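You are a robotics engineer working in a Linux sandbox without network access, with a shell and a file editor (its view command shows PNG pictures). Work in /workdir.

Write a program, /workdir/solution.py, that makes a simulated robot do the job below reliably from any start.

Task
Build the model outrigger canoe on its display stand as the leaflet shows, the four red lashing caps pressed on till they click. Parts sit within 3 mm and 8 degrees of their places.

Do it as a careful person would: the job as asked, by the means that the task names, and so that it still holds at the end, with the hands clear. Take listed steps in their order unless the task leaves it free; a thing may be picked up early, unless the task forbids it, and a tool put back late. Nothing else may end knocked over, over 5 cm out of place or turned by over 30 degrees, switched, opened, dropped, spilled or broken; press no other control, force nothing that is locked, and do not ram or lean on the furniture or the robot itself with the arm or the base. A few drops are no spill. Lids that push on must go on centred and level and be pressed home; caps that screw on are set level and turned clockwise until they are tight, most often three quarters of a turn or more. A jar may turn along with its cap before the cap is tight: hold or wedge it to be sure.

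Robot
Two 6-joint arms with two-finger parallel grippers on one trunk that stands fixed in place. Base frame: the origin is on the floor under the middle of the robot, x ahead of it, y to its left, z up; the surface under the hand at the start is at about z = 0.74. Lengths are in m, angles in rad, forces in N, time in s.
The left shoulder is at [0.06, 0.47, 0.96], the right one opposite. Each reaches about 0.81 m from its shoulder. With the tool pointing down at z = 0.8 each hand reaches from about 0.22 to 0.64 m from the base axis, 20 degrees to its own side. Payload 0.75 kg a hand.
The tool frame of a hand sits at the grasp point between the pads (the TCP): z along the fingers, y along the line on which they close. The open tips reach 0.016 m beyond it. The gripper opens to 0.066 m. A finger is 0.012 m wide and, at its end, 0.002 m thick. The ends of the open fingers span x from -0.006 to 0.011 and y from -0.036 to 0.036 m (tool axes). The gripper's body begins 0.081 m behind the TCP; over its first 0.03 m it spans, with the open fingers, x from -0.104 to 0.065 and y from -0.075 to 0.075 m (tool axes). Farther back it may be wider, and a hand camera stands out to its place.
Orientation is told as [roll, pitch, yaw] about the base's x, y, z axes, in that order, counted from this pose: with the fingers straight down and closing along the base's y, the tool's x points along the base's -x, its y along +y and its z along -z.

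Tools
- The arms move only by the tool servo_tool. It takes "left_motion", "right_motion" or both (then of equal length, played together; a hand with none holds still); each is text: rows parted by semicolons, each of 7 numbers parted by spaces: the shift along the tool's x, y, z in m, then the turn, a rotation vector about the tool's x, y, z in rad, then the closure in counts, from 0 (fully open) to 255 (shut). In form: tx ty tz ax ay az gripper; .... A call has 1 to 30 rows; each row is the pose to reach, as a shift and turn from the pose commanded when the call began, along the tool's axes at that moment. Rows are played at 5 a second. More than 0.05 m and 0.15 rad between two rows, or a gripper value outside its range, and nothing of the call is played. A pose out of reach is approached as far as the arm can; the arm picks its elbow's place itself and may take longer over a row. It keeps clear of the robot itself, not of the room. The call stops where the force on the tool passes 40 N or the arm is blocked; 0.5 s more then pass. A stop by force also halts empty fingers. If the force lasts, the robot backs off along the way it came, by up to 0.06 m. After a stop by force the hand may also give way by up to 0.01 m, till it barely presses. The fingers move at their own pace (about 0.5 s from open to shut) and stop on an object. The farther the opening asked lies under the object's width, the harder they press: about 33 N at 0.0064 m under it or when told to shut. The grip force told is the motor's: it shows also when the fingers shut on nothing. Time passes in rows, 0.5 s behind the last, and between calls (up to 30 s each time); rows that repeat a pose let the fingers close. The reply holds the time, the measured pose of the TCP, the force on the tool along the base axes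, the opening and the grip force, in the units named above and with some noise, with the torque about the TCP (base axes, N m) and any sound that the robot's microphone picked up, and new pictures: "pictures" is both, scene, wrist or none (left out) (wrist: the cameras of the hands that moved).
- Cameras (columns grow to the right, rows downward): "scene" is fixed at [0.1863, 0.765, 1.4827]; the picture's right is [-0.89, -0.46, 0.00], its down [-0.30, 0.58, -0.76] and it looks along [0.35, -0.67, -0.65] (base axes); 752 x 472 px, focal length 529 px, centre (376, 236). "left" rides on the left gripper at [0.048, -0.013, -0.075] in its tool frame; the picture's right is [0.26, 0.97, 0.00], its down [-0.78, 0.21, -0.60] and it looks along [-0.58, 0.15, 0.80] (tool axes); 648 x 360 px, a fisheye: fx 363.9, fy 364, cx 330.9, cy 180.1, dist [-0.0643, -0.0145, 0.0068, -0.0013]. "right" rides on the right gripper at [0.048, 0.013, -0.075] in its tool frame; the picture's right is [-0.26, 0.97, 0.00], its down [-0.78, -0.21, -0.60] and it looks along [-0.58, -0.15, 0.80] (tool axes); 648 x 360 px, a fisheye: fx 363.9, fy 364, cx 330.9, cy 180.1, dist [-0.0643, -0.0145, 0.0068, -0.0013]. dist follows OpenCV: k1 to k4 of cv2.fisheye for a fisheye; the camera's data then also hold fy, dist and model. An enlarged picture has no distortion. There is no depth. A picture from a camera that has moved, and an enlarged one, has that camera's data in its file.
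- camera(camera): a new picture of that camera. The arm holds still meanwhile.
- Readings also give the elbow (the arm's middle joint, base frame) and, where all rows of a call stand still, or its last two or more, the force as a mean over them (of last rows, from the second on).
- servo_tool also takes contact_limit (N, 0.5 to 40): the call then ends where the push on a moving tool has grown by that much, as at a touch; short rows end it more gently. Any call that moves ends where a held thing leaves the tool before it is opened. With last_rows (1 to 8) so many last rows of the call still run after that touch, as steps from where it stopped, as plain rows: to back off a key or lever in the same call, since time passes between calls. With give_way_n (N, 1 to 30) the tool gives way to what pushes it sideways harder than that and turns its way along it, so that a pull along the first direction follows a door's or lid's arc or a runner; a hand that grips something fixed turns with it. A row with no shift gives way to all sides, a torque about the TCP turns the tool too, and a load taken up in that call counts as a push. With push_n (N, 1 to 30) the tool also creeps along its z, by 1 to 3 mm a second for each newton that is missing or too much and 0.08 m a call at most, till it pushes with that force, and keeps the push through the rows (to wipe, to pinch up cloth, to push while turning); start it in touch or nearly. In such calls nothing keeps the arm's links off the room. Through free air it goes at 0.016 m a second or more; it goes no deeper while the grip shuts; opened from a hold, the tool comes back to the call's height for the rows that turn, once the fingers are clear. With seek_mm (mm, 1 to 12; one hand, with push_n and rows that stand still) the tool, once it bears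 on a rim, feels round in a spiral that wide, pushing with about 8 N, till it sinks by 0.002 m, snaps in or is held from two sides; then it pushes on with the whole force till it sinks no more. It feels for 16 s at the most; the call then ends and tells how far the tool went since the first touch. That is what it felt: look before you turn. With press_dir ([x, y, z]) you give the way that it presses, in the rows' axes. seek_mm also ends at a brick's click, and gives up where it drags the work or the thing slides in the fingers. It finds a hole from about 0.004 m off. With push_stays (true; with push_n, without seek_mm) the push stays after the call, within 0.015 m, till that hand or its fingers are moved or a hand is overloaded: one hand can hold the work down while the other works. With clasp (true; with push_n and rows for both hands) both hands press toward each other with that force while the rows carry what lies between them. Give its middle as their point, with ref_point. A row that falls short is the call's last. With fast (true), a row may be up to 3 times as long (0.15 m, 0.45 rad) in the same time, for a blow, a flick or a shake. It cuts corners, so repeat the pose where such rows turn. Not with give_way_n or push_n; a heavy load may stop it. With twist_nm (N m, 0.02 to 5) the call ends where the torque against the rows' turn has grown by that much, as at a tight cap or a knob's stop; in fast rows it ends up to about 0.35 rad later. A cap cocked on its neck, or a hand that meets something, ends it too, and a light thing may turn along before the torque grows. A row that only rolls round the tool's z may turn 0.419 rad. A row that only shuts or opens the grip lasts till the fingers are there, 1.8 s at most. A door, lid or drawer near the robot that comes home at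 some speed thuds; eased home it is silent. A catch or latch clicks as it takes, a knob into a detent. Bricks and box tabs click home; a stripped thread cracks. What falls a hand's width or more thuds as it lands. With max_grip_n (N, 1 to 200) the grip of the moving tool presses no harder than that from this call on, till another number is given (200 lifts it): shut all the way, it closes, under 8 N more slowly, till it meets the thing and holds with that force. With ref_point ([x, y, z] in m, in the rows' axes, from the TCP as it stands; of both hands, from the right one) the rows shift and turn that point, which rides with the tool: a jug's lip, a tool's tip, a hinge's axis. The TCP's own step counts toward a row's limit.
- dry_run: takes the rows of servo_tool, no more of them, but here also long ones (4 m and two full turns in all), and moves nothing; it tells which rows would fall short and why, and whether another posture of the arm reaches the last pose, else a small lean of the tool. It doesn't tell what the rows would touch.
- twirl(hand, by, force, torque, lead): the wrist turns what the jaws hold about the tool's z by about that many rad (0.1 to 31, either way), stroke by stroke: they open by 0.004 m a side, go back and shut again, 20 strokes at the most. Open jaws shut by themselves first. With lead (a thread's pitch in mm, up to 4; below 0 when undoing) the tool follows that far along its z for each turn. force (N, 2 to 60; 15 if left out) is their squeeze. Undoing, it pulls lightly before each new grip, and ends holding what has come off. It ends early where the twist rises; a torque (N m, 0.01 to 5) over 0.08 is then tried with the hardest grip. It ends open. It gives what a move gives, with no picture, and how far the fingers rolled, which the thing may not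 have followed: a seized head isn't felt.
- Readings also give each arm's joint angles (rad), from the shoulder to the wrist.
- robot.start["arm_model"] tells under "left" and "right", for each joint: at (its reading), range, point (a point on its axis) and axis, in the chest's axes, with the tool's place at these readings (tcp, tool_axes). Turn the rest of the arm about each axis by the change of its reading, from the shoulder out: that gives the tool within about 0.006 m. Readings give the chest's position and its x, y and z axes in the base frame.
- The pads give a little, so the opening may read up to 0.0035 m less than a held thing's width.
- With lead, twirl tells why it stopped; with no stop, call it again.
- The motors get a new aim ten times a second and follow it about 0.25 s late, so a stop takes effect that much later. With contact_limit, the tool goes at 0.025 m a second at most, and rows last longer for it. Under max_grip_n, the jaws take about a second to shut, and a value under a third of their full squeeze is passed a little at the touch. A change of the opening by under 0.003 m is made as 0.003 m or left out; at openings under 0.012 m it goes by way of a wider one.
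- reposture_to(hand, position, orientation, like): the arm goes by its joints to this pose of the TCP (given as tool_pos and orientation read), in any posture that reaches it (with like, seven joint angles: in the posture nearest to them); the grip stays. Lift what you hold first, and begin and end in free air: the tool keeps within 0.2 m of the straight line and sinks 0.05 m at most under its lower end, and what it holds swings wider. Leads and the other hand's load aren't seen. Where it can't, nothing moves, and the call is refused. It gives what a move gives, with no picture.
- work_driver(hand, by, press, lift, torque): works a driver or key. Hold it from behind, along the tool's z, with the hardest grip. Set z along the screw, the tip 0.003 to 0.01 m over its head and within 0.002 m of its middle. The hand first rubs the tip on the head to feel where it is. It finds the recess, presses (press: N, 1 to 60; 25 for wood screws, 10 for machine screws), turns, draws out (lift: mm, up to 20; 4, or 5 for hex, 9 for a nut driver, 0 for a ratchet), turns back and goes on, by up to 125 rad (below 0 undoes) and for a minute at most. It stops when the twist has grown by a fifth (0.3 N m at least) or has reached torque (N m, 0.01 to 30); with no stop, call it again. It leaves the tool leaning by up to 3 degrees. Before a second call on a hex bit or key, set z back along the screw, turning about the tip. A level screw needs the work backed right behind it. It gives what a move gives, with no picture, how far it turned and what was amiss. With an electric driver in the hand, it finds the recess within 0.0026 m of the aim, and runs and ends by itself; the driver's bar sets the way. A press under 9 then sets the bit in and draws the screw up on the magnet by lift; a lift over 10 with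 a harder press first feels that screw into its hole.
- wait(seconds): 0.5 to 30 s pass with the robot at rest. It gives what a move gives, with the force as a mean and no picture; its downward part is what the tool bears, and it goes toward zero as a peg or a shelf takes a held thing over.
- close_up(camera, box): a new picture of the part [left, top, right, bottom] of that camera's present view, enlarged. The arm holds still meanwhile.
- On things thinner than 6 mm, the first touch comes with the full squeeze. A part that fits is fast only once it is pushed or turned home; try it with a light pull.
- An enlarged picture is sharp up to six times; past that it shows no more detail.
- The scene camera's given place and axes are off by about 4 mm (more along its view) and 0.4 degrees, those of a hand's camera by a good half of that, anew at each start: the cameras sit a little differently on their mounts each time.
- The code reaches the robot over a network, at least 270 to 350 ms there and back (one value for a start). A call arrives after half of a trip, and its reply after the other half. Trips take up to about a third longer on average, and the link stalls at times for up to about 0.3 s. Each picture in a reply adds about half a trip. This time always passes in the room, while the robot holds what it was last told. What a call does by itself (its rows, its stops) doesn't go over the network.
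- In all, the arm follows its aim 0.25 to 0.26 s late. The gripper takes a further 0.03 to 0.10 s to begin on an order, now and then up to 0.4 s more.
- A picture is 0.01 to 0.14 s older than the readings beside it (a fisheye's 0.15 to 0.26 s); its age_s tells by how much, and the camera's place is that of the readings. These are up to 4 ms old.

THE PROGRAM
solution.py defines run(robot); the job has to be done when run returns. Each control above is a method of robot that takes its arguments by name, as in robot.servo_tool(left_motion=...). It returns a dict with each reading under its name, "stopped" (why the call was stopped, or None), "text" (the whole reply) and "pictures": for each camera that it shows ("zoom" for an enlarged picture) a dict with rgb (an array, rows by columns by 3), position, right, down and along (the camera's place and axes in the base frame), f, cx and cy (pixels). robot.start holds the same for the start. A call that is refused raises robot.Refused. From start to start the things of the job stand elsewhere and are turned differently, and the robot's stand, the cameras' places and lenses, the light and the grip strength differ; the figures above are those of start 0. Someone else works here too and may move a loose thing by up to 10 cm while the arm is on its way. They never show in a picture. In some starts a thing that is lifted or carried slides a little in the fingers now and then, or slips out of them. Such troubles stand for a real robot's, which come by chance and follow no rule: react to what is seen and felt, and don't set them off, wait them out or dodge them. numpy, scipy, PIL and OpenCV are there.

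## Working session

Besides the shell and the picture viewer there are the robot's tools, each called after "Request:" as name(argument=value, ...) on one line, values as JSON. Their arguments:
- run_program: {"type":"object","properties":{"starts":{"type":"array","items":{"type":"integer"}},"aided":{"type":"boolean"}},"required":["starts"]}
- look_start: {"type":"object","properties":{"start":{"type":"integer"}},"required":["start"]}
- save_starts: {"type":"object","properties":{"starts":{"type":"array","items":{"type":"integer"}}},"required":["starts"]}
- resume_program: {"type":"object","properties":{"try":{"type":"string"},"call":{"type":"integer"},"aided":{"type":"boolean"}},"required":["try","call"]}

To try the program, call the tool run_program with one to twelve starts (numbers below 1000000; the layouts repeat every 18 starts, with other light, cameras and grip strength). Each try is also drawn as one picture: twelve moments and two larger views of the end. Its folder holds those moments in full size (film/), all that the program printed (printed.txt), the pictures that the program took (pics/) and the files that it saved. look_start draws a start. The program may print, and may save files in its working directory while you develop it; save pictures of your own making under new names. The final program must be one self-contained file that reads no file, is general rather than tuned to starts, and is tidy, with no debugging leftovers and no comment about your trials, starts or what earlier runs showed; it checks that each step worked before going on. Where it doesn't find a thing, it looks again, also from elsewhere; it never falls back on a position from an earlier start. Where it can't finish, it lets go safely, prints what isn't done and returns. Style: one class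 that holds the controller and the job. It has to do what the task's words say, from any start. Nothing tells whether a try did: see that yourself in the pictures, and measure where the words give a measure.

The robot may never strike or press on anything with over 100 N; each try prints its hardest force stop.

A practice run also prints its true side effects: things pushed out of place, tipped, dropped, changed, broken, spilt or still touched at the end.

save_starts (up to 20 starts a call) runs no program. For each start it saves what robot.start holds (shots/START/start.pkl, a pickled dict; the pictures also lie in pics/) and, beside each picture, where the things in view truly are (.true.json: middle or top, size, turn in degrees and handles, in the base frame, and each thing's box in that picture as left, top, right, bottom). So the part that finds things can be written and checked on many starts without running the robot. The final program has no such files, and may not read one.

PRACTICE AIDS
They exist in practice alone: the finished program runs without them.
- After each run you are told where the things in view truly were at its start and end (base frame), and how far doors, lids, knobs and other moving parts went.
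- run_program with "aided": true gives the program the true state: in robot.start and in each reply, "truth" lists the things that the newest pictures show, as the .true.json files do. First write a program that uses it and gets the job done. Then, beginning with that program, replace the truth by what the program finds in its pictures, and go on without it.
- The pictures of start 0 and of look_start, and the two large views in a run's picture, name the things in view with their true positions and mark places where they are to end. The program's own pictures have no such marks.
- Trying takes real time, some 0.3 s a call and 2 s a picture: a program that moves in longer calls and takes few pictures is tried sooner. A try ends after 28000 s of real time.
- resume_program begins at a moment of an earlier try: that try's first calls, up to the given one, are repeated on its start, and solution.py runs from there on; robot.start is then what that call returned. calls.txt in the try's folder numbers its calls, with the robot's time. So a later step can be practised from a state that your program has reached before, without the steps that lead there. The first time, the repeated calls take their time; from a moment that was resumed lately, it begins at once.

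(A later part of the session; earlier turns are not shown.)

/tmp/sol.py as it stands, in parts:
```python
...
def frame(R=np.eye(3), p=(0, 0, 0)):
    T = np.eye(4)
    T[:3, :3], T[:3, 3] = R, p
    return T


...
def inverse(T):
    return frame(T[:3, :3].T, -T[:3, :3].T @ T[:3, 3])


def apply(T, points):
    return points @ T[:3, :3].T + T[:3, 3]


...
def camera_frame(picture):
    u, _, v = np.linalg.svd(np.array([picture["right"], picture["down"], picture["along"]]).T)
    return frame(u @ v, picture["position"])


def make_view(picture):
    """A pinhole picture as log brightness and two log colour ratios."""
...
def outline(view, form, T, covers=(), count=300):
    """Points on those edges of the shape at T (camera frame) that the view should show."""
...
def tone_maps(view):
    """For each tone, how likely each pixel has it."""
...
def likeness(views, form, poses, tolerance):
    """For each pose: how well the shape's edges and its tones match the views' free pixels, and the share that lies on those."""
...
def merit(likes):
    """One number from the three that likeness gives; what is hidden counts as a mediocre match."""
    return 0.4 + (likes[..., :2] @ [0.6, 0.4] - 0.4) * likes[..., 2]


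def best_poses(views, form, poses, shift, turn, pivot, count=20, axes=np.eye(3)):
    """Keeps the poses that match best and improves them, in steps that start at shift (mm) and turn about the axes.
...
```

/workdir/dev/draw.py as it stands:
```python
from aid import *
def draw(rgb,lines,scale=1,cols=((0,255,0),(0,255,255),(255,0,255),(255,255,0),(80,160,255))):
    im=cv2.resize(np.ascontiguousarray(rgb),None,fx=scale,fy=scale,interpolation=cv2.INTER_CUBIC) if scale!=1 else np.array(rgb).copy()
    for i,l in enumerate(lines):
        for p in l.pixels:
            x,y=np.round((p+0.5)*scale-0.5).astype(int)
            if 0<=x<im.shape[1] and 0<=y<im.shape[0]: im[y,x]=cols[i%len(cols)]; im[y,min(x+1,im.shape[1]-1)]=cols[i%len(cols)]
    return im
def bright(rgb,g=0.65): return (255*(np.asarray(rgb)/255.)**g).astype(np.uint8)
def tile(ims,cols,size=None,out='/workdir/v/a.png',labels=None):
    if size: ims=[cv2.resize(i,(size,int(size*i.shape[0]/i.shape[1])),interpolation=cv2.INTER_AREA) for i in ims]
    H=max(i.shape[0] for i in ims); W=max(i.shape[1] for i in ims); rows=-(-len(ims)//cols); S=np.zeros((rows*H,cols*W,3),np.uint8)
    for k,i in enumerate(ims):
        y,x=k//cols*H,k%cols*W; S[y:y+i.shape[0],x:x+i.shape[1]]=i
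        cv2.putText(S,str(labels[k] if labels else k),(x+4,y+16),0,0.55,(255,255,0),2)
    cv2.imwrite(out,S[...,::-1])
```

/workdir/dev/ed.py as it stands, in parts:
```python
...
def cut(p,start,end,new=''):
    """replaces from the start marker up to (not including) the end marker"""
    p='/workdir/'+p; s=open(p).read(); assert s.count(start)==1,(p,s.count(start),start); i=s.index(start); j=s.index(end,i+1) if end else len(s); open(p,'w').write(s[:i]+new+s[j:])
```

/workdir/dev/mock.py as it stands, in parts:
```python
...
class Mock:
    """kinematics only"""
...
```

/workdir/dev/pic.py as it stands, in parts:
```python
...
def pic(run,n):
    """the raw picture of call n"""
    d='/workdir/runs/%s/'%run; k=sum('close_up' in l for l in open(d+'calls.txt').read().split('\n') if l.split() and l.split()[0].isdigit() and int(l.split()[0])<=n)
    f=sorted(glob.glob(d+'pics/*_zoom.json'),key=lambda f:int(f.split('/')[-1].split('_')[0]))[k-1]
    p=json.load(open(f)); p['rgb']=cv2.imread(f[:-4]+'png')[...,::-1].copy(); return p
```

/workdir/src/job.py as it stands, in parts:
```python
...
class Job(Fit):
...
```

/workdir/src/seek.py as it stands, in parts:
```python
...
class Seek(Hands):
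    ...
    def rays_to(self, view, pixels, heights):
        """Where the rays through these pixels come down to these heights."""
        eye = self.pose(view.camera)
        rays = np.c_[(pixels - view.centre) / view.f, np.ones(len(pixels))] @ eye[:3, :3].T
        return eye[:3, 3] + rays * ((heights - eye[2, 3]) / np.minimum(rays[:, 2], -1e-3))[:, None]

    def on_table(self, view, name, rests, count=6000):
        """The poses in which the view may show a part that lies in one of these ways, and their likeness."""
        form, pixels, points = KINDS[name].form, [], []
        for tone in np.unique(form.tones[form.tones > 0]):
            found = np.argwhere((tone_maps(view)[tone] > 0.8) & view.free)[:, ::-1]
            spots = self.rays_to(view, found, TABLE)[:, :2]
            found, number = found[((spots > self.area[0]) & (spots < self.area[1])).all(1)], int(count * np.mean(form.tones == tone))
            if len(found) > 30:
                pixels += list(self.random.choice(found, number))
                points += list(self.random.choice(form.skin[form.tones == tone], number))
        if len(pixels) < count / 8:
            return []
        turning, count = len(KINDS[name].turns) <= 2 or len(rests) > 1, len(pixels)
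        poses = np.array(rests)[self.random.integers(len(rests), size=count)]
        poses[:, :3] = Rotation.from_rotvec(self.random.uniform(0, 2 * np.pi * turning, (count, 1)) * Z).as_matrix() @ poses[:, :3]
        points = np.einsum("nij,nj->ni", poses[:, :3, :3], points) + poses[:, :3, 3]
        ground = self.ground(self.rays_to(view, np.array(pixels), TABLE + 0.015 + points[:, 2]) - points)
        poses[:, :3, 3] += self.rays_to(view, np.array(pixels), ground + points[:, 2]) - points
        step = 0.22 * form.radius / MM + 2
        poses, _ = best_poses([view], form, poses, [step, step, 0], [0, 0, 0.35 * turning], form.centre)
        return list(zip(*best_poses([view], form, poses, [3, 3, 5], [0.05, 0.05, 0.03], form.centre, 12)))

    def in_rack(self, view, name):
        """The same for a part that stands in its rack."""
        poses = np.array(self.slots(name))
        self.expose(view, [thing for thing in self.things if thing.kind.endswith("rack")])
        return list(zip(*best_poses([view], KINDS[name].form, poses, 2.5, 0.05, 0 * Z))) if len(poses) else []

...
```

View /workdir/v/a.png

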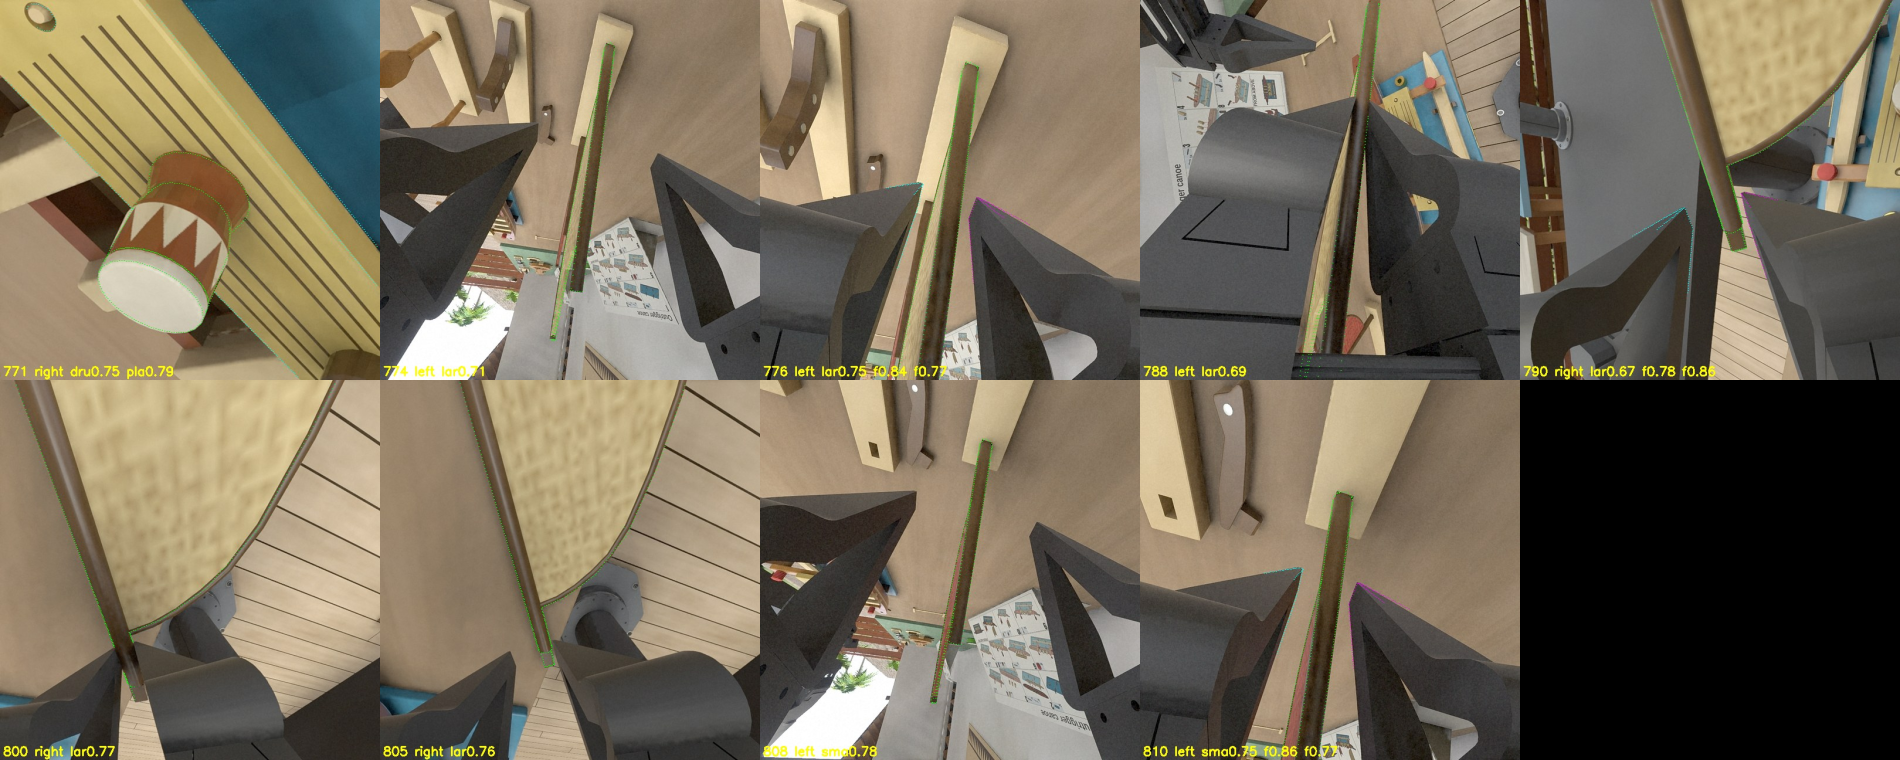

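```bash
cd /workdir/dev; export OMP_NUM_THREADS=1 OPENBLAS_NUM_THREADS=1; python mv.py 039_start21 811 818; ls ../runs/039_start21/o/w0[89]* | tr '\n' ' '; cat mv.py; cat ../src/body.py
```

```text
811 l 3 q-aim [-3  7  3 -6  7  4] tcp [606 407 825] F [5.2, 0.0, 5.1]
812 l 1 q-aim [ 0 51 10 -4  5  1] tcp [609 406 829] F [5.9, -0.6, -6.1]
813 l 1 q-aim [ 2  4 11 -1 -7  0] tcp [607 407 825] F [4.0, 0.8, 4.0]
814 l 1 q-aim [ 2 18 17 -3 -6 -2] tcp [608 407 826] F [-17.0, -0.3, -0.8]
815 l 2 q-aim [ 2 17 19 -3 -8 -3] tcp [608 407 826] F [-9.8, 1.0, -0.2]
816 l 5 q-aim [  0  40  27  -1 -12  -6] tcp [608 407 865] F [1.2, -0.5, 0.5]
818 l 4 q-aim [ 0 48 12 -2 -5 -5] tcp [610 408 898] F [-0.8, -0.9, -8.6]
../runs/039_start21/o/w0819.jpg ../runs/039_start21/o/w0823.jpg ../runs/039_start21/o/w0825.jpg ../runs/039_start21/o/w0827.jpg ../runs/039_start21/o/w0828.jpg ../runs/039_start21/o/w0830.jpg ../runs/039_start21/o/w0831.jpg ../runs/039_start21/o/w0833.jpg ../runs/039_start21/o/w0835.jpg ../runs/039_start21/o/w0837.jpg ../runs/039_start21/o/w0838.jpg ../runs/039_start21/o/w0840.jpg ../runs/039_start21/o/w0841.jpg ../runs/039_start21/o/w0843.jpg ../runs/039_start21/o/w0845.jpg ../runs/039_start21/o/w0848.jpg ../runs/039_start21/o/w0849.jpg ../runs/039_start21/o/w0852.jpg ../runs/039_start21/o/w0853.jpg ../runs/039_start21/o/w0855.jpg ../runs/039_start21/o/w0857.jpg ../runs/039_start21/o/w0859.jpg ../runs/039_start21/o/w0860.jpg ../runs/039_start21/o/w0862.jpg ../runs/039_start21/o/w0863.jpg ../runs/039_start21/o/w0865.jpg ../runs/039_start21/o/w0866.jpg ../runs/039_start21/o/w0868.jpg ../runs/039_start21/o/w0869.jpg ../runs/039_start21/o/w0871.jpg ../runs/039_start21/o/w0872.jpg ../runs/039_start21/o/w0875.jpg ../runs/039_start21/o/w0876.jpg ../runs/039_start21/o/w0878.jpg ../runs/039_start21/o/w0879.jpg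 ../runs/039_start21/o/w0882.jpg ../runs/039_start21/o/w0883.jpg ../runs/039_start21/o/w0886.jpg ../runs/039_start21/o/w0887.jpg ../runs/039_start21/o/w0890.jpg ../runs/039_start21/o/w0891.jpg ../runs/039_start21/o/w0894.jpg ../runs/039_start21/o/w0895.jpg ../runs/039_start21/o/w0897.jpg ../runs/039_start21/o/w0898.jpg ../runs/039_start21/o/w0900.jpg ../runs/039_start21/o/w0901.jpg ../runs/039_start21/o/w0904.jpg ../runs/039_start21/o/w0905.jpg ../runs/039_start21/o/w0908.jpg ../runs/039_start21/o/w0909.jpg ../runs/039_start21/o/w0912.jpg ../runs/039_start21/o/w0913.jpg ../runs/039_start21/o/w0916.jpg ../runs/039_start21/o/w0917.jpg ../runs/039_start21/o/w0919.jpg ../runs/039_start21/o/w0920.jpg ../runs/039_start21/o/w0923.jpg """python mv.py run a b : the moves between two calls"""
from aid import *
import glob
def moves(run):
    f=open(glob.glob('/workdir/runs/%s*'%run)[0]+'/moves.pkl','rb'); out=[]
    try:
        while 1: out.append(pickle.load(f))
    except EOFError: return out
if __name__=='__main__':
    for m in moves(sys.argv[1]):
        if int(sys.argv[2])<=m['n']<=int(sys.argv[3]):
            print(m['n'],m['hand'][0],m['count'],'q-aim',((m['q']-m['aims'][-1])*1e3).round().astype(int),'tcp',(tool_at(m['hand'],m['q'])[:3,3]*1e3).round().astype(int),'F',m['F'])
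from sight import *

# ------------------------------------------------------------------ the gripper

FINGERS = {side: finger_shape(side) for side in (-1, 1)}
PAD = np.array([3.5, 0, 11]) * MM
TIP = PAD + Z * 0.005
WIDEST = 0.066
CLOSURES = ([0, 0.0099, 0.019, 0.035, 0.05, WIDEST], [255, 220, 180, 120, 60, 0])
STIFFNESS = np.array([43, 265, 227, 10.4, 37, 10.4])
WOBBLE = np.array([1.5, 2, 2, 3, 3, 3]) * 1e-3
# Friction leaves each joint this far from its aim (rad), after turning backward and forward.
LAG = np.array([[3.8, 52, 11.5, 2.6, 4.7, 4.5], [-3.1, 2.5, -1, -3.6, -5.2, -3.2]]) * 1e-3
# A joint that moves at all ends up about this far from where it should.
JITTER = np.array([1.3, 2.5, 2.5, 2.2, 2.8, 2.5]) * 1e-3


def gripper_body(hand):
    """The rail, wrist, motor and camera."""
    y = -13 * SIDE[hand]
    return [box(-23, 23, -79, 79, -109, -74), box(-37, 32, -34, 34, -225, -100), box(-110, -37, -26, 26, -149, -97), box(23, 69, y - 15, y + 15, -99, -72)]


JAWS = [*[loft([oblong(-2, 9, 0, s * 2, 16), oblong(-32, 32, s * 5, s * 28, -62)]) for s in (-1, 1)],
        *[box(-32, 32, s * 5, s * 28, -80, -62) for s in (-1, 1)]]
BODY = {hand: shape(*gripper_body(hand)) for hand in HANDS}
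GRIPPER = {hand: shape(*JAWS, *gripper_body(hand)) for hand in HANDS}
GRIPPER_SIDES = np.array([-1, 1, -1, 1, 0, 0, 0, 0])
GRIPPER_SLACK = np.array([0, 0, 2, 2, 4, 4, 4, 3]) * MM
LIMBS = {1: shape(box(-30, 85, -55, 55, -30, 325)), 2: shape(box(-28, 28, -42, 42, -25, 300))}


def gripper_gap(hand, points, opening):
    """The least gap between the gripper and points in the tool's frame."""
    near = points[(np.abs(points - [-0.02, 0, -0.1]) < [0.125, 0.115, 0.155]).all(1)]
    if not len(near):
        return 0.03
    planes = GRIPPER[hand].planes[:, :6]
    reach = planes[..., 3] - planes[..., 1] * GRIPPER_SIDES[:, None] * opening / 2 - GRIPPER_SLACK[:, None]
    return (planes[..., :3].reshape(-1, 3) @ near.T + reach.reshape(-1, 1)).reshape(-1, 6, len(near)).max(1).min()


def gripper_points(hand, opening, step=1):
    """Points on the gripper's surface, in the tool's frame."""
    return np.concatenate([BODY[hand].skin[::6 * step**2], *[form.skin[::step] + Y * side * opening / 2 for side, form in FINGERS.items()]])


def tip_height(T, opening):
    """How high the lowest corner of the fingertips is."""
    x, y, z, height = np.moveaxis(T[..., 2, :], -1, 0)
    return height + z * 0.016 + np.minimum(x * -0.002, x * 0.009) - np.abs(y) * (opening / 2 + 0.002)


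def headroom(T, corners):
    """How far points that ride on T (one pose or many) are from the table, and from the bench and the feet of the arms."""
    x, z = (T[..., i, :3] @ corners.T + T[..., i, 3:] for i in (0, 2))
    return np.minimum(z - TABLE, np.minimum(np.maximum(x - 0.18, z - 0.835), np.maximum(x - 0.13, z - 1.02))).min(-1)


def spread_for(width):
    """The opening with which the fingers go around something of this width."""
    return np.minimum(WIDEST, width + 13 * MM)


def raised(T, width):
    """A grasp's pose, moved up a little where the fingertips would touch the table."""
    return shifted(T, np.clip(TABLE + 1.5 * MM - tip_height(T, spread_for(width)), 0, 5 * MM)[..., None] * Z)


def skewed(T, width, askew):
    """A grasp's pose turned about the vertical, and the width it has to span: the fingers turn the part as they close."""
    R, pad = rotation(Z * askew), T[..., :3, :3] @ PAD + T[..., :3, 3]
    return shifted(frame(R) @ T, pad - pad @ R.T), width / math.cos(askew) + 0.022 * abs(math.tan(askew))
```

```bash
cd /workdir/dev; export OMP_NUM_THREADS=1 OPENBLAS_NUM_THREADS=1; python - <<'E'
from draw import *
d='/workdir/runs/039_start21/o/'
fs=['w0819','w0823','0824','w0825','w0827','w0833','0834','w0843','0844','3298']
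tile([cv2.imread(d+f+'.jpg')[...,::-1] for f in fs],5,380,'/workdir/v/a.png',fs)
E
cat ../src/sight.py
```

```text
from shapes import *

# ------------------------------------------------------------------ edges in pictures

DIRECTIONS = 12
CHANNELS = np.array([[0.35, 0.45, 0.2], [1.5, -1.5, 0], [0.55, 0.55, -1.1]], np.float32)


def camera_frame(picture):
    u, _, v = np.linalg.svd(np.array([picture["right"], picture["down"], picture["along"]]).T)
    return frame(u @ v, picture["position"])


def make_view(picture):
    """A pinhole picture as log brightness and two log colour ratios."""
    rgb = np.asarray(picture["rgb"])
    image = np.log(cv2.GaussianBlur(rgb.astype(np.float32), (0, 0), 0.8) + 14) @ CHANNELS.T
    image[..., 1:] = cv2.GaussianBlur(image[..., 1:], (0, 0), 0.8)
    return Record(rgb=rgb, image=image, f=picture["f"], centre=np.array([picture["cx"], picture["cy"]]) - 0.5,
                  size=np.array(rgb.shape[1::-1]), distances=None, tones=None)


def project(view, points):
    return points[..., :2] / np.maximum(points[..., 2:], 1e-3) * view.f + view.centre


def inside(view, points):
    pixels = project(view, points)
    return (points[..., 2] > 0.03) & (pixels > 4).all(-1) & (pixels < view.size - 5).all(-1)


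def hidden(form, T, points, grow):
    """Which camera-frame points the shape at T hides, with its faces moved out by grow."""
    back = inverse(T)
    eye, rays = back[:3, 3], points @ T[:3, :3]
    lengths = norm(rays, axis=1)
    rays = rays / lengths[:, None]
    centres, radii = form.centres - eye, form.radii + max(grow, 0)
    at = rays @ centres.T
    ray, lump = np.nonzero(((centres**2).sum(1) - at**2 < radii**2) & (at - radii < lengths[:, None]) & (at + radii > 0))
    hit = np.zeros(len(points), bool)
    if len(ray):
        planes = form.planes[lump]
        slope = np.einsum("npk,nk->np", planes[..., :3], rays[ray])
        cross = (grow - planes[..., :3] @ eye - planes[..., 3]) / np.where(slope == 0, 1e-12, slope)
        enter, leave = np.where(slope < 0, cross, 0).max(1), np.where(slope >= 0, cross, np.inf).min(1)
        hit[ray[enter < np.minimum(leave, lengths[ray] - 0.3 * MM)]] = True
    return hit


def unhidden(points, keep, covers):
    for form, T, grow in covers:
        if len(keep):
            keep = keep[~hidden(form, T, points[keep], grow)]
    return keep


def thinned(items, count):
    return items if len(items) <= count else items[np.linspace(0, len(items) - 1, count).astype(int)]


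def outline(view, form, T, covers=(), count=300):
    """Points on those edges of the shape at T (camera frame) that the view should show."""
    E = form.edges
    to_eye = unit(inverse(T)[:3, 3] - (E[:, 0] + E[:, 1]) / 2)
    one, two = (E[:, 2] * to_eye).sum(1), (E[:, 3] * to_eye).sum(1)
    rim = ((one > 0) != (two > 0)) & (E[:, 3].any(1) | (one > 0.2))
    edge = np.nonzero(rim | (one > 0.05) & (two > 0.05) & form.sharp)[0]
    a, b = apply(T, E[edge, 0]), apply(T, E[edge, 1])
    lengths = norm(np.cross(b - a, unit(a + b)), axis=1) * view.f / np.maximum((a + b)[:, 2] / 2, 0.04)
    run = np.r_[0, np.cumsum(lengths)]
    at = np.arange(2, run[-1], 4)
    k = np.searchsorted(run, at) - 1
    edge, share = edge[k], (at - run[k]) / lengths[k]
    local = E[edge, 0] + share[:, None] * (E[edge, 1] - E[edge, 0])
    points = apply(T, local)
    shown = inside(view, points)
    for cut in form.cuts:
        shown &= ~((local > cut[:, 0]) & (local < cut[:, 1])).all(1)
    keep = thinned(unhidden(points, thinned(np.nonzero(shown)[0], 2 * count), [(form, T, -0.2 * MM), *covers]), count)
    edge, points = edge[keep], points[keep]
    ways = unit(E[edge, 1] - E[edge, 0])
    pixels = project(view, points)
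    along = unit(project(view, points + 1e-4 * ways @ T[:3, :3].T) - pixels)
    return Record(edge=edge, share=share[keep], local=local[keep], ways=ways, points=points, pixels=pixels, normals=along[:, ::-1] * [-1, 1])


def emphasis(normals):
    """Weights for edge points that let each direction count alike, so that the ends of a long thing matter as much as its sides."""
    weights = (normals @ np.linalg.inv(normals.T @ normals + (4 + 0.03 * len(normals)) * np.eye(2)) * normals).sum(1)
    return weights / weights.sum()


def pixel_motion(view, points):
    """The motion in pixels of camera-frame points per twist of them in that frame."""
    x, y, z = points.T
    gain = view.f / z
    per_shift = np.stack([np.c_[gain, 0 * z, -gain * x / z], np.c_[0 * z, gain, -gain * y / z]], 1)
    return np.concatenate([per_shift, np.cross(points[:, None], per_shift)], 2)


def edge_distances(view):
    """For each direction, every pixel's distance to the nearest edge of that direction."""
    if view.distances is None:
        smooth = cv2.GaussianBlur(view.image, (0, 0), 0.9)
        gx, gy = (cv2.Sobel(smooth, cv2.CV_32F, *order, scale=1 / 8) for order in ((1, 0), (0, 1)))
        a, b, c = (gx * gx).sum(2), (gx * gy).sum(2), (gy * gy).sum(2)
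        turn, size = np.arctan2(2 * b, a - c) / 2, 8000 * np.sqrt((a + c + np.hypot(a - c, 2 * b)) / 2)
        low = max(100, 3.2 * np.median(size[::4, ::4]))
        edges = cv2.Canny(*[np.clip(size * f(turn), -32000, 32000).astype(np.int16) for f in (np.cos, np.sin)], low, 1.7 * low, L2gradient=True) > 0
        aligned = [np.abs((turn * DIRECTIONS / np.pi - i + DIRECTIONS / 2) % DIRECTIONS - DIRECTIONS / 2) < 1.1 for i in range(DIRECTIONS)]
        view.distances = np.stack([np.minimum(cv2.distanceTransform((~(edges & m)).astype(np.uint8), cv2.DIST_L2, 3), 250) for m in aligned])
    return view.distances


def closeness(view, pixels, normals, tolerance):
    """From 1 where a point lies on an edge of its direction down to 0 at the tolerance."""
    direction = np.round(np.arctan2(normals[..., 1], normals[..., 0]) * DIRECTIONS / np.pi).astype(int) % DIRECTIONS
    at = np.round(pixels).astype(int)
    held = np.clip(at, 0, view.size - 1)
    near = 1 - (edge_distances(view)[direction, held[..., 1], held[..., 0]] / tolerance) ** 2
    return np.where((at == held).all(-1), np.maximum(near, 0), 0.15)


def hunt(view, pixels, normals, motion, covariance, budget=8000):
    """Searches, from coarse to fine, for the change that lays pixels + motion @ change on edges."""
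    some = thinned(np.arange(len(pixels)), 160)
    pixels, normals, motion = pixels[some], normals[some], motion[some]
    variance, axes = np.linalg.eigh(covariance)
    basis = axes * np.sqrt(np.maximum(variance, 0))
    across = np.einsum("ni,nij->nj", normals, motion) @ basis
    variance, axes = np.linalg.eigh(across.T @ across / len(pixels))
    basis, reach = basis @ axes[:, :-9:-1], np.sqrt(np.maximum(variance[:-9:-1], 1e-9))
    if reach[0] < 1.2:
        return np.zeros(len(basis))
    moves, step = (motion @ basis).astype(np.float32), 2.0
    while np.prod(2 * np.floor(3 * reach / step + 0.3) + 1) > budget:
        step *= 1.1
    grid = np.meshgrid(*[np.arange(-n, n + 1) * step / r for r, n in zip(reach, np.floor(3 * reach / step + 0.3))])
    tries = np.stack(grid, -1).reshape(-1, len(reach))
    tries, random = tries[(tries**2).sum(1) < 14], np.random.default_rng(0)
    while True:
        moved = pixels + (moves @ tries.T.astype(np.float32)).transpose(2, 0, 1)
        score = closeness(view, moved, normals, 1.5 * step + 1).mean(1) - 0.005 * (tries**2).sum(1)
        if step < 1.6:
            return basis @ tries[score.argmax()]
        best, rest = [], tries[np.argsort(-score)[:400]]
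        while len(rest) and len(best) < 24:
            best.append(rest[0])
            rest = rest[norm((rest - rest[0]) * reach, axis=1) > 0.8 * step]
        scatter = random.normal(size=(len(best), 60, len(reach))) * np.minimum(0.45 * step / reach, 0.6)
        tries, step = np.concatenate([best, (np.array(best)[:, None] + scatter).reshape(-1, len(reach))]), step * 0.65


def crossings(view, pixels, normals, reach):
    """The offsets and strengths of the edges that cross each point's normal."""
    steps = np.arange(-reach - 2, reach + 3, dtype=np.float32)
    lines = [cv2.remap(view.image, ((pixels + a * normals[:, ::-1] * [1, -1])[:, None] + steps[:, None] * normals[:, None]).astype(np.float32),
                       None, cv2.INTER_LINEAR, borderMode=cv2.BORDER_REPLICATE) for a in (-3, -1.5, 0, 1.5, 3)]
    mean = sum(lines) / len(lines)
    slope, sideways = norm(mean[:, 2:] - mean[:, :-2], axis=2) / 2, norm(lines[3] - lines[1], axis=2)[:, 2:-2] / 3
    a, b, c = slope[:, :-2], slope[:, 1:-1], slope[:, 2:]
    peak = (b >= a) & (b > c)
    offsets = steps[2:-2] + np.where(peak, (a - c) / np.minimum(2 * (a - 2 * b + c), -1e-9), 0)
    return offsets, peak * np.clip((b - 0.008) / 0.05, 0, 1) * np.clip(1.6 - 2 * sideways / (b + 1e-6), 0, 1)


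def nearest_crossing(offsets, strengths, expected, width):
    """For each point the likeliest of its crossings, and how far to trust it."""
    odds = strengths * np.exp(-0.5 * ((offsets - expected[:, None]) / width) ** 2)
    best = np.arange(len(odds)), odds.argmax(1)
    return offsets[best], odds[best] / (odds.sum(1) + 0.15)


# ------------------------------------------------------------------ finding a shape anywhere in a picture

BEARINGS = np.array([rotation(Z * 2.4 * i) @ [math.sqrt(1 - z * z), 0, z] for i, z in enumerate(np.linspace(-0.995, 0.995, 200))])
EDGE, AHEAD, SKIN, AROUND = slice(0, 64), slice(64, 128), slice(128, 168), slice(168, 192)


def tone_maps(view):
    """For each tone, how likely each pixel has it."""
    if view.tones is None:
        odds = np.array([np.exp(-0.5 * (((view.image - np.float32(view.table + mean)) / np.float32(wide)) ** 2) @ np.ones(3, np.float32))
                         for mean, wide in TONES.values()])
        view.tones = odds / (odds + odds[0] + 0.01)
    return view.tones


def open_pixels(view, covers):
    """The pixels that none of the covers fills."""
    mask = np.ones(view.size[::-1], np.uint8)
    for form, T, _ in covers:
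        for lump in form.lumps:
            points = apply(T, lump)
            if points[:, 2].max() > 0.02:
                points[:, 2] = np.maximum(points[:, 2], 0.012)
                cv2.fillConvexPoly(mask, cv2.convexHull(project(view, points).astype(np.int32)), 0)
    return np.pad(cv2.erode(mask, np.ones((7, 7), np.uint8))[2:-2, 2:-2], 2) > 0


def template(form, bearing):
    """What shows of a shape from one bearing, as points with a tone: on its edges, just ahead on these, on its skin and around it."""
    if bearing not in form.templates:
        R = swing(BEARINGS[bearing], -Z)
        T = frame(R, Z * 0.35 - R @ form.centre)
        line = outline(Record(f=900, centre=np.full(2, 4000), size=np.full(2, 8000)), form, T)
        edge = np.searchsorted(np.cumsum(emphasis(line.normals)), np.linspace(0.004, 0.996, EDGE.stop))
        facing = np.nonzero((form.normals @ BEARINGS[bearing] > 0.3) & (form.tones > 0))[0]
        shown = unhidden(apply(T, form.skin), thinned(facing, 160), [(form, T, -0.2 * MM)])
        inward = unit(form.centres[norm(form.centres - form.skin[shown, None], axis=2).argmin(1)] - form.skin[shown])
        around = np.concatenate([line.points + side * 4 * MM * np.c_[line.normals, 0 * line.share] for side in (-1, 1)])
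        around = apply(inverse(T), around[~hidden(form, T, 2 * around, 2 * MM)])
        parts = ((line.local[edge], 0), (line.local[edge] + MM * line.ways[edge], 0),
                 (form.skin[shown] + 0.7 * MM * inward, form.tones[shown]), (around, form.tone))
        form.templates[bearing] = np.concatenate([
            np.resize(thinned(np.c_[points, tone + 0 * points[:, 0]], part.stop - part.start), (part.stop - part.start, 4))
            for (points, tone), part in zip(parts, (EDGE, AHEAD, SKIN, AROUND))], dtype=np.float32)
    return form.templates[bearing]


def likeness(views, form, poses, tolerance):
    """For each pose: how well the shape's edges and its tones match the views' free pixels, and the share that lies on those."""
    sums = 0
    for view in views:
        R, p = np.split((view.back @ poses)[:, :3].astype(np.float32), [3], 2)
        bearings, which = np.unique((((R * -p).sum(1) - form.centre) @ BEARINGS.T).argmax(1), return_inverse=True)
        model = np.array([template(form, bearing) for bearing in bearings])[which]
        pixels = project(view, model[..., :3] @ R.transpose(0, 2, 1) + p.transpose(0, 2, 1))
        x, y = np.moveaxis(np.clip(pixels + 0.5, 0, view.size - 1).astype(int), -1, 0)
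        shown, values = view.free[y, x], tone_maps(view)[model[..., 3].astype(int), y, x]
        values[:, EDGE] = closeness(view, pixels[:, EDGE], (pixels[:, AHEAD] - pixels[:, EDGE])[..., ::-1] * [-1, 1],
                                    2 + tolerance * view.f / np.median(norm(p, axis=1)))
        sums = sums + np.array([[(values * shown)[:, part].sum(1), shown[:, part].sum(1)] for part in (EDGE, SKIN, AROUND)])
    edges, skin, around = sums[:, 0] / (sums[:, 1] + 0.1)
    return np.c_[edges, skin - 0.6 * around, sums[0, 1] / EDGE.stop / len(views)]


def merit(likes):
    """One number from the three that likeness gives; what is hidden counts as a mediocre match."""
    return 0.4 + (likes[..., :2] @ [0.6, 0.4] - 0.4) * likes[..., 2]


def best_poses(views, form, poses, shift, turn, pivot, count=20, axes=np.eye(3)):
    """Keeps the poses that match best and improves them, in steps that start at shift (mm) and turn about the axes.

    Gives the distinct poses that are left, the best first, and their likeness.
    """
    random, shift, turn = np.random.default_rng(0), np.broadcast_to(shift, 3) * MM, np.broadcast_to(turn, 3)
    pixel = min(np.median(norm((view.back @ poses)[:, :3, 3], axis=1)) / view.f for view in views)
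    reach, scale = max(shift.max(), turn.max() * form.radius / 2), 1.0
    marks = form.centre + form.radius * np.r_[np.eye(3), np.zeros((1, 3))] * 0.5
    while True:
        likes = np.concatenate([likeness(views, form, part, scale * reach) for part in np.array_split(poses, len(poses) // 1500 + 1)])
        rest, best = np.argsort(-merit(likes))[:40 * count], []
        spots = marks @ poses[:, :3, :3].transpose(0, 2, 1) + poses[:, None, :3, 3]
        while len(rest) and len(best) < count:
            best.append(rest[0])
            rest = rest[norm(spots[rest] - spots[rest[0]], axis=2).mean(1) > max(1.5 * scale * reach, 0.25 * form.radius)]
        poses, scale = poses[best], scale * 0.62
        if scale * reach < 0.5 * pixel:
            return poses, likes[best]
        steps = random.normal(size=(len(poses), 40, 6)) * np.r_[shift, turn] * scale * np.linspace(0, 1.8, 40)[:, None]
        steps, poses = steps.reshape(-1, 6), np.repeat(poses, 40, 0)
        fixed = poses[:, :3, :3] @ pivot + poses[:, :3, 3]
        poses[:, :3, :3] = Rotation.from_rotvec(steps[:, 3:] @ axes.T).as_matrix() @ poses[:, :3, :3]
        poses[:, :3, 3] = fixed + steps[:, :3] @ axes.T - poses[:, :3, :3] @ pivot
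```

View /workdir/v/a.png

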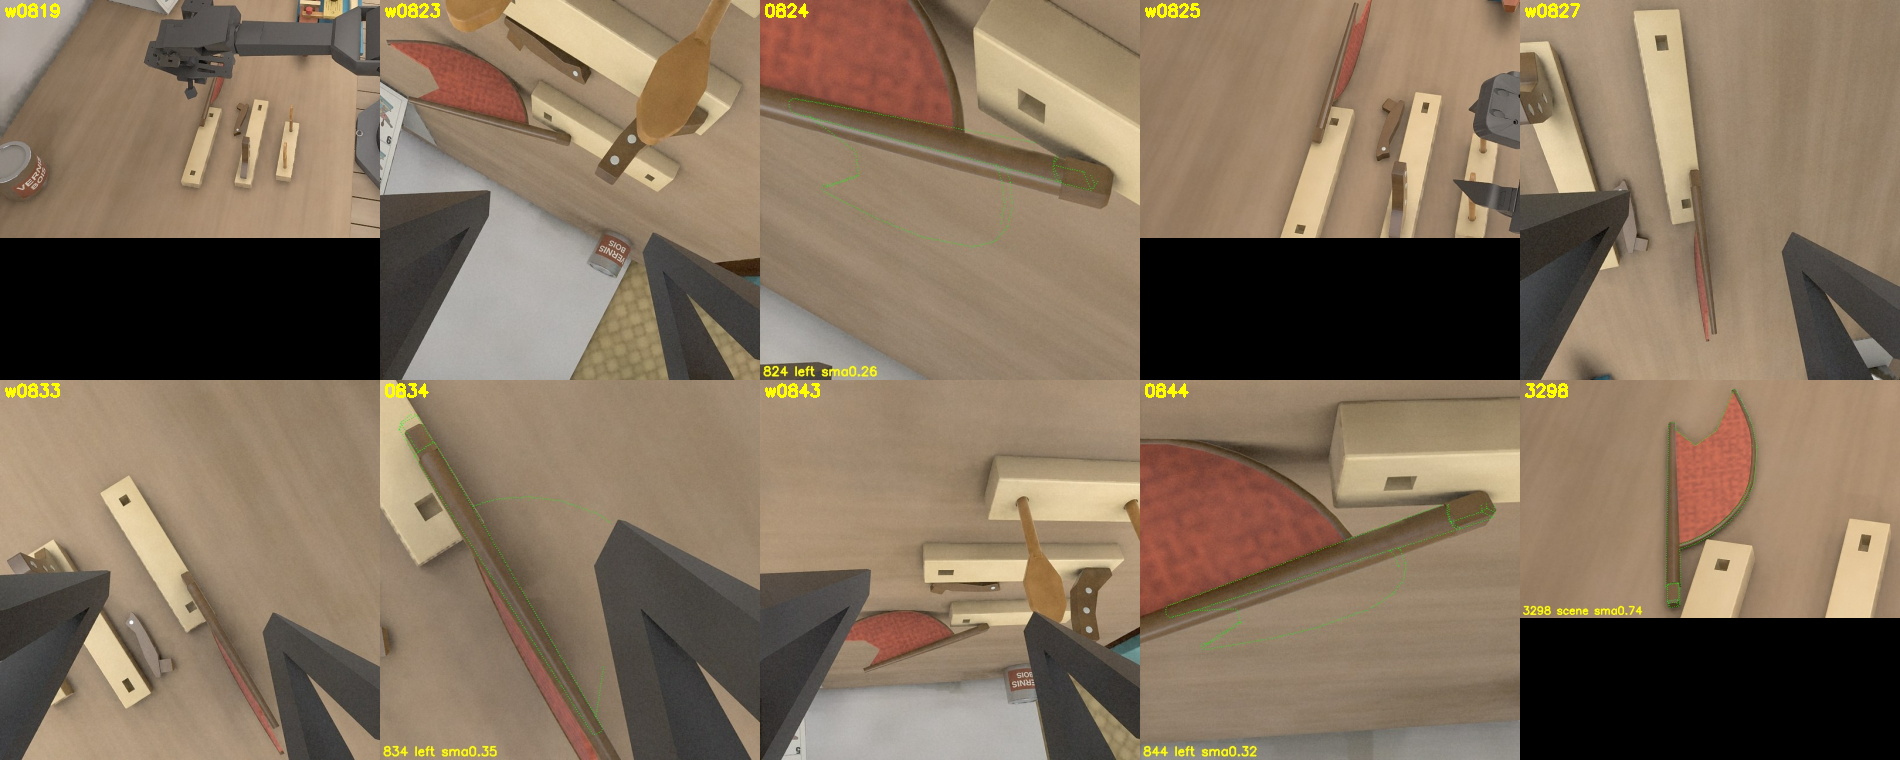

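```bash
cd /workdir/dev; cat pic.py mock.py | head -70; ls ../runs/039_start21/pics | sed -n '1,4p'; ls ../runs/039_start21/pics | wc -l; grep -n "TONES" -A12 ../src/forms.py | head -30
```

```text
import json,cv2,glob,numpy as np
def pic(run,n):
    """the raw picture of call n"""
    d='/workdir/runs/%s/'%run; k=sum('close_up' in l for l in open(d+'calls.txt').read().split('\n') if l.split() and l.split()[0].isdigit() and int(l.split()[0])<=n)
    f=sorted(glob.glob(d+'pics/*_zoom.json'),key=lambda f:int(f.split('/')[-1].split('_')[0]))[k-1]
    p=json.load(open(f)); p['rgb']=cv2.imread(f[:-4]+'png')[...,::-1].copy(); return p
from aid import *
from PIL import Image
class Mock:
    """kinematics only"""
    class Refused(Exception): pass
    def __init__(s,k):
        s.start=pickle.load(open(f'/workdir/shots/{k%18}/start.pkl','rb')); s.r={k:v for k,v in s.start.items() if k!='pictures'}; s.r['stopped']=None
        s.aim={h:frame(DOWN,s.start[h+'_tool_pos']) for h in HANDS}
    def set(s,h,T):
        s.aim[h]=T; s.r[h+'_tool_pos']=T[:3,3].tolist(); s.r[h+'_orientation']=Rotation.from_matrix(T[:3,:3]@DOWN).as_euler('xyz').tolist(); return dict(s.r)
    def reposture_to(s,hand,position,orientation,like=None): return s.set(hand,frame(Rotation.from_euler('xyz',orientation).as_matrix()@DOWN,position))
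    def servo_tool(s,**kw):
        for h in HANDS:
            if h+'_motion' in kw:
                rows=np.array([[float(x) for x in r.split()] for r in kw[h+'_motion'].split(';')]); assert len(rows)<=30; P=[np.eye(4)]+[twist(r[:6]) for r in rows]
                for a,b in zip(P,P[1:]): assert norm((a-b)[:3,3])<=0.05 and angle(a,b)<=0.15
                s.r[h+'_grip_width']=float(np.interp(rows[-1,6],CLOSURES[1][::-1],CLOSURES[0][::-1])); s.r['t']+=0.2*len(rows)+0.8; s.set(h,s.aim[h]@P[-1])
        return dict(s.r)
    def close_up(s,camera,box):
        assert 0<=box[0]<box[2]<=(752 if camera=='scene' else 648) and 0<=box[1]<box[3]<=(472 if camera=='scene' else 360),box
        return dict(pictures=dict(zoom=dict(rgb=np.zeros((648,648,3),np.uint8),f=500,cx=324,cy=324)))
000_left.json
000_left.png
000_right.json
000_right.png
3558
7:TONES = {
8-    "table": ((-0.03, 0, 0), (0.14, 0.035, 0.045)),
9-    "blue": ((-0.2, -1.15, -0.88), (0.4, 0.3, 0.22)),
10-    "dark": ((-0.65, 0.07, 0.12), (0.3, 0.12, 0.14)),
11-    "orange": ((-0.12, 0.25, 0.43), (0.33, 0.09, 0.15)),
12-    "pale": ((0.33, -0.08, 0.04), (0.22, 0.05, 0.07)),
13-    "red": ((-0.3, 0.92, 0.22), (0.27, 0.19, 0.11)),
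14-    "rust": ((-0.35, 0.45, 0.18), (0.4, 0.15, 0.16)),
15-    "white": ((0.6, -0.25, -0.24), (0.25, 0.08, 0.1)),
16-    "yellow": ((0.13, -0.07, 0.35), (0.22, 0.06, 0.09)),
17-    "beige": ((0.15, -0.09, 0.14), (0.22, 0.05, 0.07)),
18-}
19-
--
104:    tones = np.array([list(TONES).index(piece.tone or "table") for piece in pieces for _ in piece.lumps])
105-    planes, skin = np.tile([0, 0, 0, -1.0], (len(lumps), FACES, 1)), []
106-    for i, lump in enumerate(lumps):
107-        hull = ConvexHull(lump)
108-        faces = largest_faces(hull)
109-        planes[i, :len(faces)] = faces
110-        for corners, plane in zip(lump[hull.simplices], hull.equations):
111-            n = int(norm(corners - np.roll(corners, 1, 0), axis=1).max() / (4 * MM)) + 1
112-            u, v = np.triu_indices(n + 1)
113-            points = np.c_[u, v - u, n - v] / n @ corners
114-            skin.append(np.c_[points, np.tile([*plane[:3], i], (len(points), 1))])
115-    skin = np.concatenate(skin)
116-    skin = skin[np.unique((skin[:, :3] / (4 * MM)).round(), axis=0, return_index=True)[1]]
```

```bash
cd /workdir/dev; export OMP_NUM_THREADS=1 OPENBLAS_NUM_THREADS=1; export PYTHONPATH=$PYTHONPATH:/workdir/dev; cd /workdir; python - <<'E'
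from ed import *
cut('src/seek.py','    def on_table(','    def in_rack(','''    def on_table(self, view, name, rests, count=6000):
        """The poses in which the view may show a part that lies in one of these ways, or anyhow if there are none, and their likeness."""
        form, pixels, points, anyhow = KINDS[name].form, [], [], not rests
        for tone in np.unique(form.tones[form.tones > 0]):
            found = np.argwhere((tone_maps(view)[tone] > 0.8) & view.free)[:, ::-1]
            spots = self.rays_to(view, found, TABLE)[:, :2]
            found, number = found[((spots > self.area[0]) & (spots < self.area[1])).all(1)], int(count * np.mean(form.tones == tone))
            if len(found) > 30:
                pixels += list(self.random.choice(found, number))
                points += list(self.random.choice(form.skin[form.tones == tone], number))
        if len(pixels) < count / 8:
            return []
        rests = rests or [frame(R, Z * (lift - (form.corners @ R[2]).min()))
                          for R, lift in zip(Rotation.random(1000, self.random).as_matrix(), self.random.exponential(0.012, 1000))]
        turning, count = len(KINDS[name].turns) <= 2 or len(rests) > 1, len(pixels)
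        poses = np.array(rests)[self.random.integers(len(rests), size=count)]
        poses[:, :3] = Rotation.from_rotvec(self.random.uniform(0, 2 * np.pi * turning, (count, 1)) * Z).as_matrix() @ poses[:, :3]
        points = np.einsum("nij,nj->ni", poses[:, :3, :3], points) + poses[:, :3, 3]
        ground = self.ground(self.rays_to(view, np.array(pixels), TABLE + 0.015 + points[:, 2]) - points)
        poses[:, :3, 3] += self.rays_to(view, np.array(pixels), ground + points[:, 2]) - points
        step = 0.22 * form.radius / MM + 2
        for share in (1, 0.5)[:1 + anyhow]:
            shift, turn = np.array([[step, step, step * anyhow], [0.35 * anyhow, 0.35 * anyhow, 0.35 * turning]]) * share
            poses, _ = best_poses([view], form, poses, shift, turn, form.centre, 20 + 40 * (anyhow and share == 1))
        return list(zip(*best_poses([view], form, poses, [3, 3, 5], [0.05, 0.05, 0.03], form.centre, 12)))

''')
E
cat > dev/u13.py <<'E'
import os; os.chdir('/tmp')
from mock import *
from job import *
from draw import *
from pic import pic
b=Job(Mock(3)); ims=[];labs=[]
run,name=sys.argv[1:3]
for n in eval(sys.argv[3]):
    p=pic(run,n); v=make_view(p); cam=Record(parent=None,T=camera_frame(p),name='x'); v.camera=cam; v.back=inverse(cam.T)
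    v.free=np.ones(v.size[::-1],bool); v.free&=cv2.erode((v.image[...,0]>4.15).astype(np.uint8)|(np.abs(v.image[...,1])>0.12).astype(np.uint8),np.ones((1,1),np.uint8))>=0
    v.table=np.median(v.image.reshape(-1,3),0) if len(sys.argv)<5 else None
    t0=time.process_time(); o=b.on_table(v,name,[],int(os.environ.get('N',20000)))
    print(n,'%.1fs'%(time.process_time()-t0),[(round(float(merit(l)),2),(apply(T,KINDS[name].form.centre)*1e3).round().tolist(),T[2,:3].round(1).tolist()) for T,l in o[:2]])
    ims.append(draw(bright(v.rgb),[outline(v,KINDS[name].form,v.back@T) for T,l in o[:1]])); labs.append(str(n))
tile(ims,5,380,'/workdir/v/a.png',labs)
E
cd dev; python u13.py 039_start21 small_sail "[819,823,825,827,830,833,837,840,843,845]"
```

```text
819 1.5s [(0.69, [612.0, 388.0, 798.0], [0.4, -0.3, -0.9]), (0.66, [597.0, 425.0, 841.0], [-0.3, 0.2, -0.9])]
823 1.1s [(0.71, [595.0, 349.0, 794.0], [0.4, -0.8, 0.4]), (0.7, [694.0, 302.0, 747.0], [-0.4, 0.8, 0.3])]
825 1.0s [(0.65, [601.0, 369.0, 796.0], [-1.0, 0.0, 0.1]), (0.65, [618.0, 326.0, 775.0], [1.0, -0.2, 0.0])]
827 1.0s [(0.66, [617.0, 369.0, 781.0], [0.9, -0.2, 0.4]), (0.65, [618.0, 350.0, 769.0], [1.0, 0.2, -0.2])]
830 1.0s [(0.63, [295.0, -73.0, 752.0], [0.1, 1.0, -0.2]), (0.63, [522.0, 451.0, 825.0], [-0.6, 0.7, -0.3])]
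833 0.9s [(0.71, [624.0, 360.0, 783.0], [1.0, -0.2, 0.0]), (0.66, [624.0, 350.0, 747.0], [-1.0, -0.0, 0.0])]
837 1.0s [(0.67, [373.0, 69.0, 780.0], [-0.0, -1.0, -0.2]), (0.65, [250.0, -352.0, 763.0], [0.4, 0.9, -0.1])]
840 0.9s [(0.69, [547.0, 431.0, 834.0], [0.7, -0.2, 0.7]), (0.67, [540.0, 496.0, 809.0], [0.8, 0.2, 0.5])]
843 0.9s [(0.74, [688.0, 360.0, 771.0], [0.3, -0.9, 0.2]), (0.7, [605.0, 333.0, 779.0], [-0.9, 0.3, 0.4])]
845 0.9s [(0.51, [389.0, -353.0, 754.0], [-0.0, 0.8, -0.6]), (0.49, [372.0, -235.0, 835.0], [0.7, 0.2, -0.7])]
```

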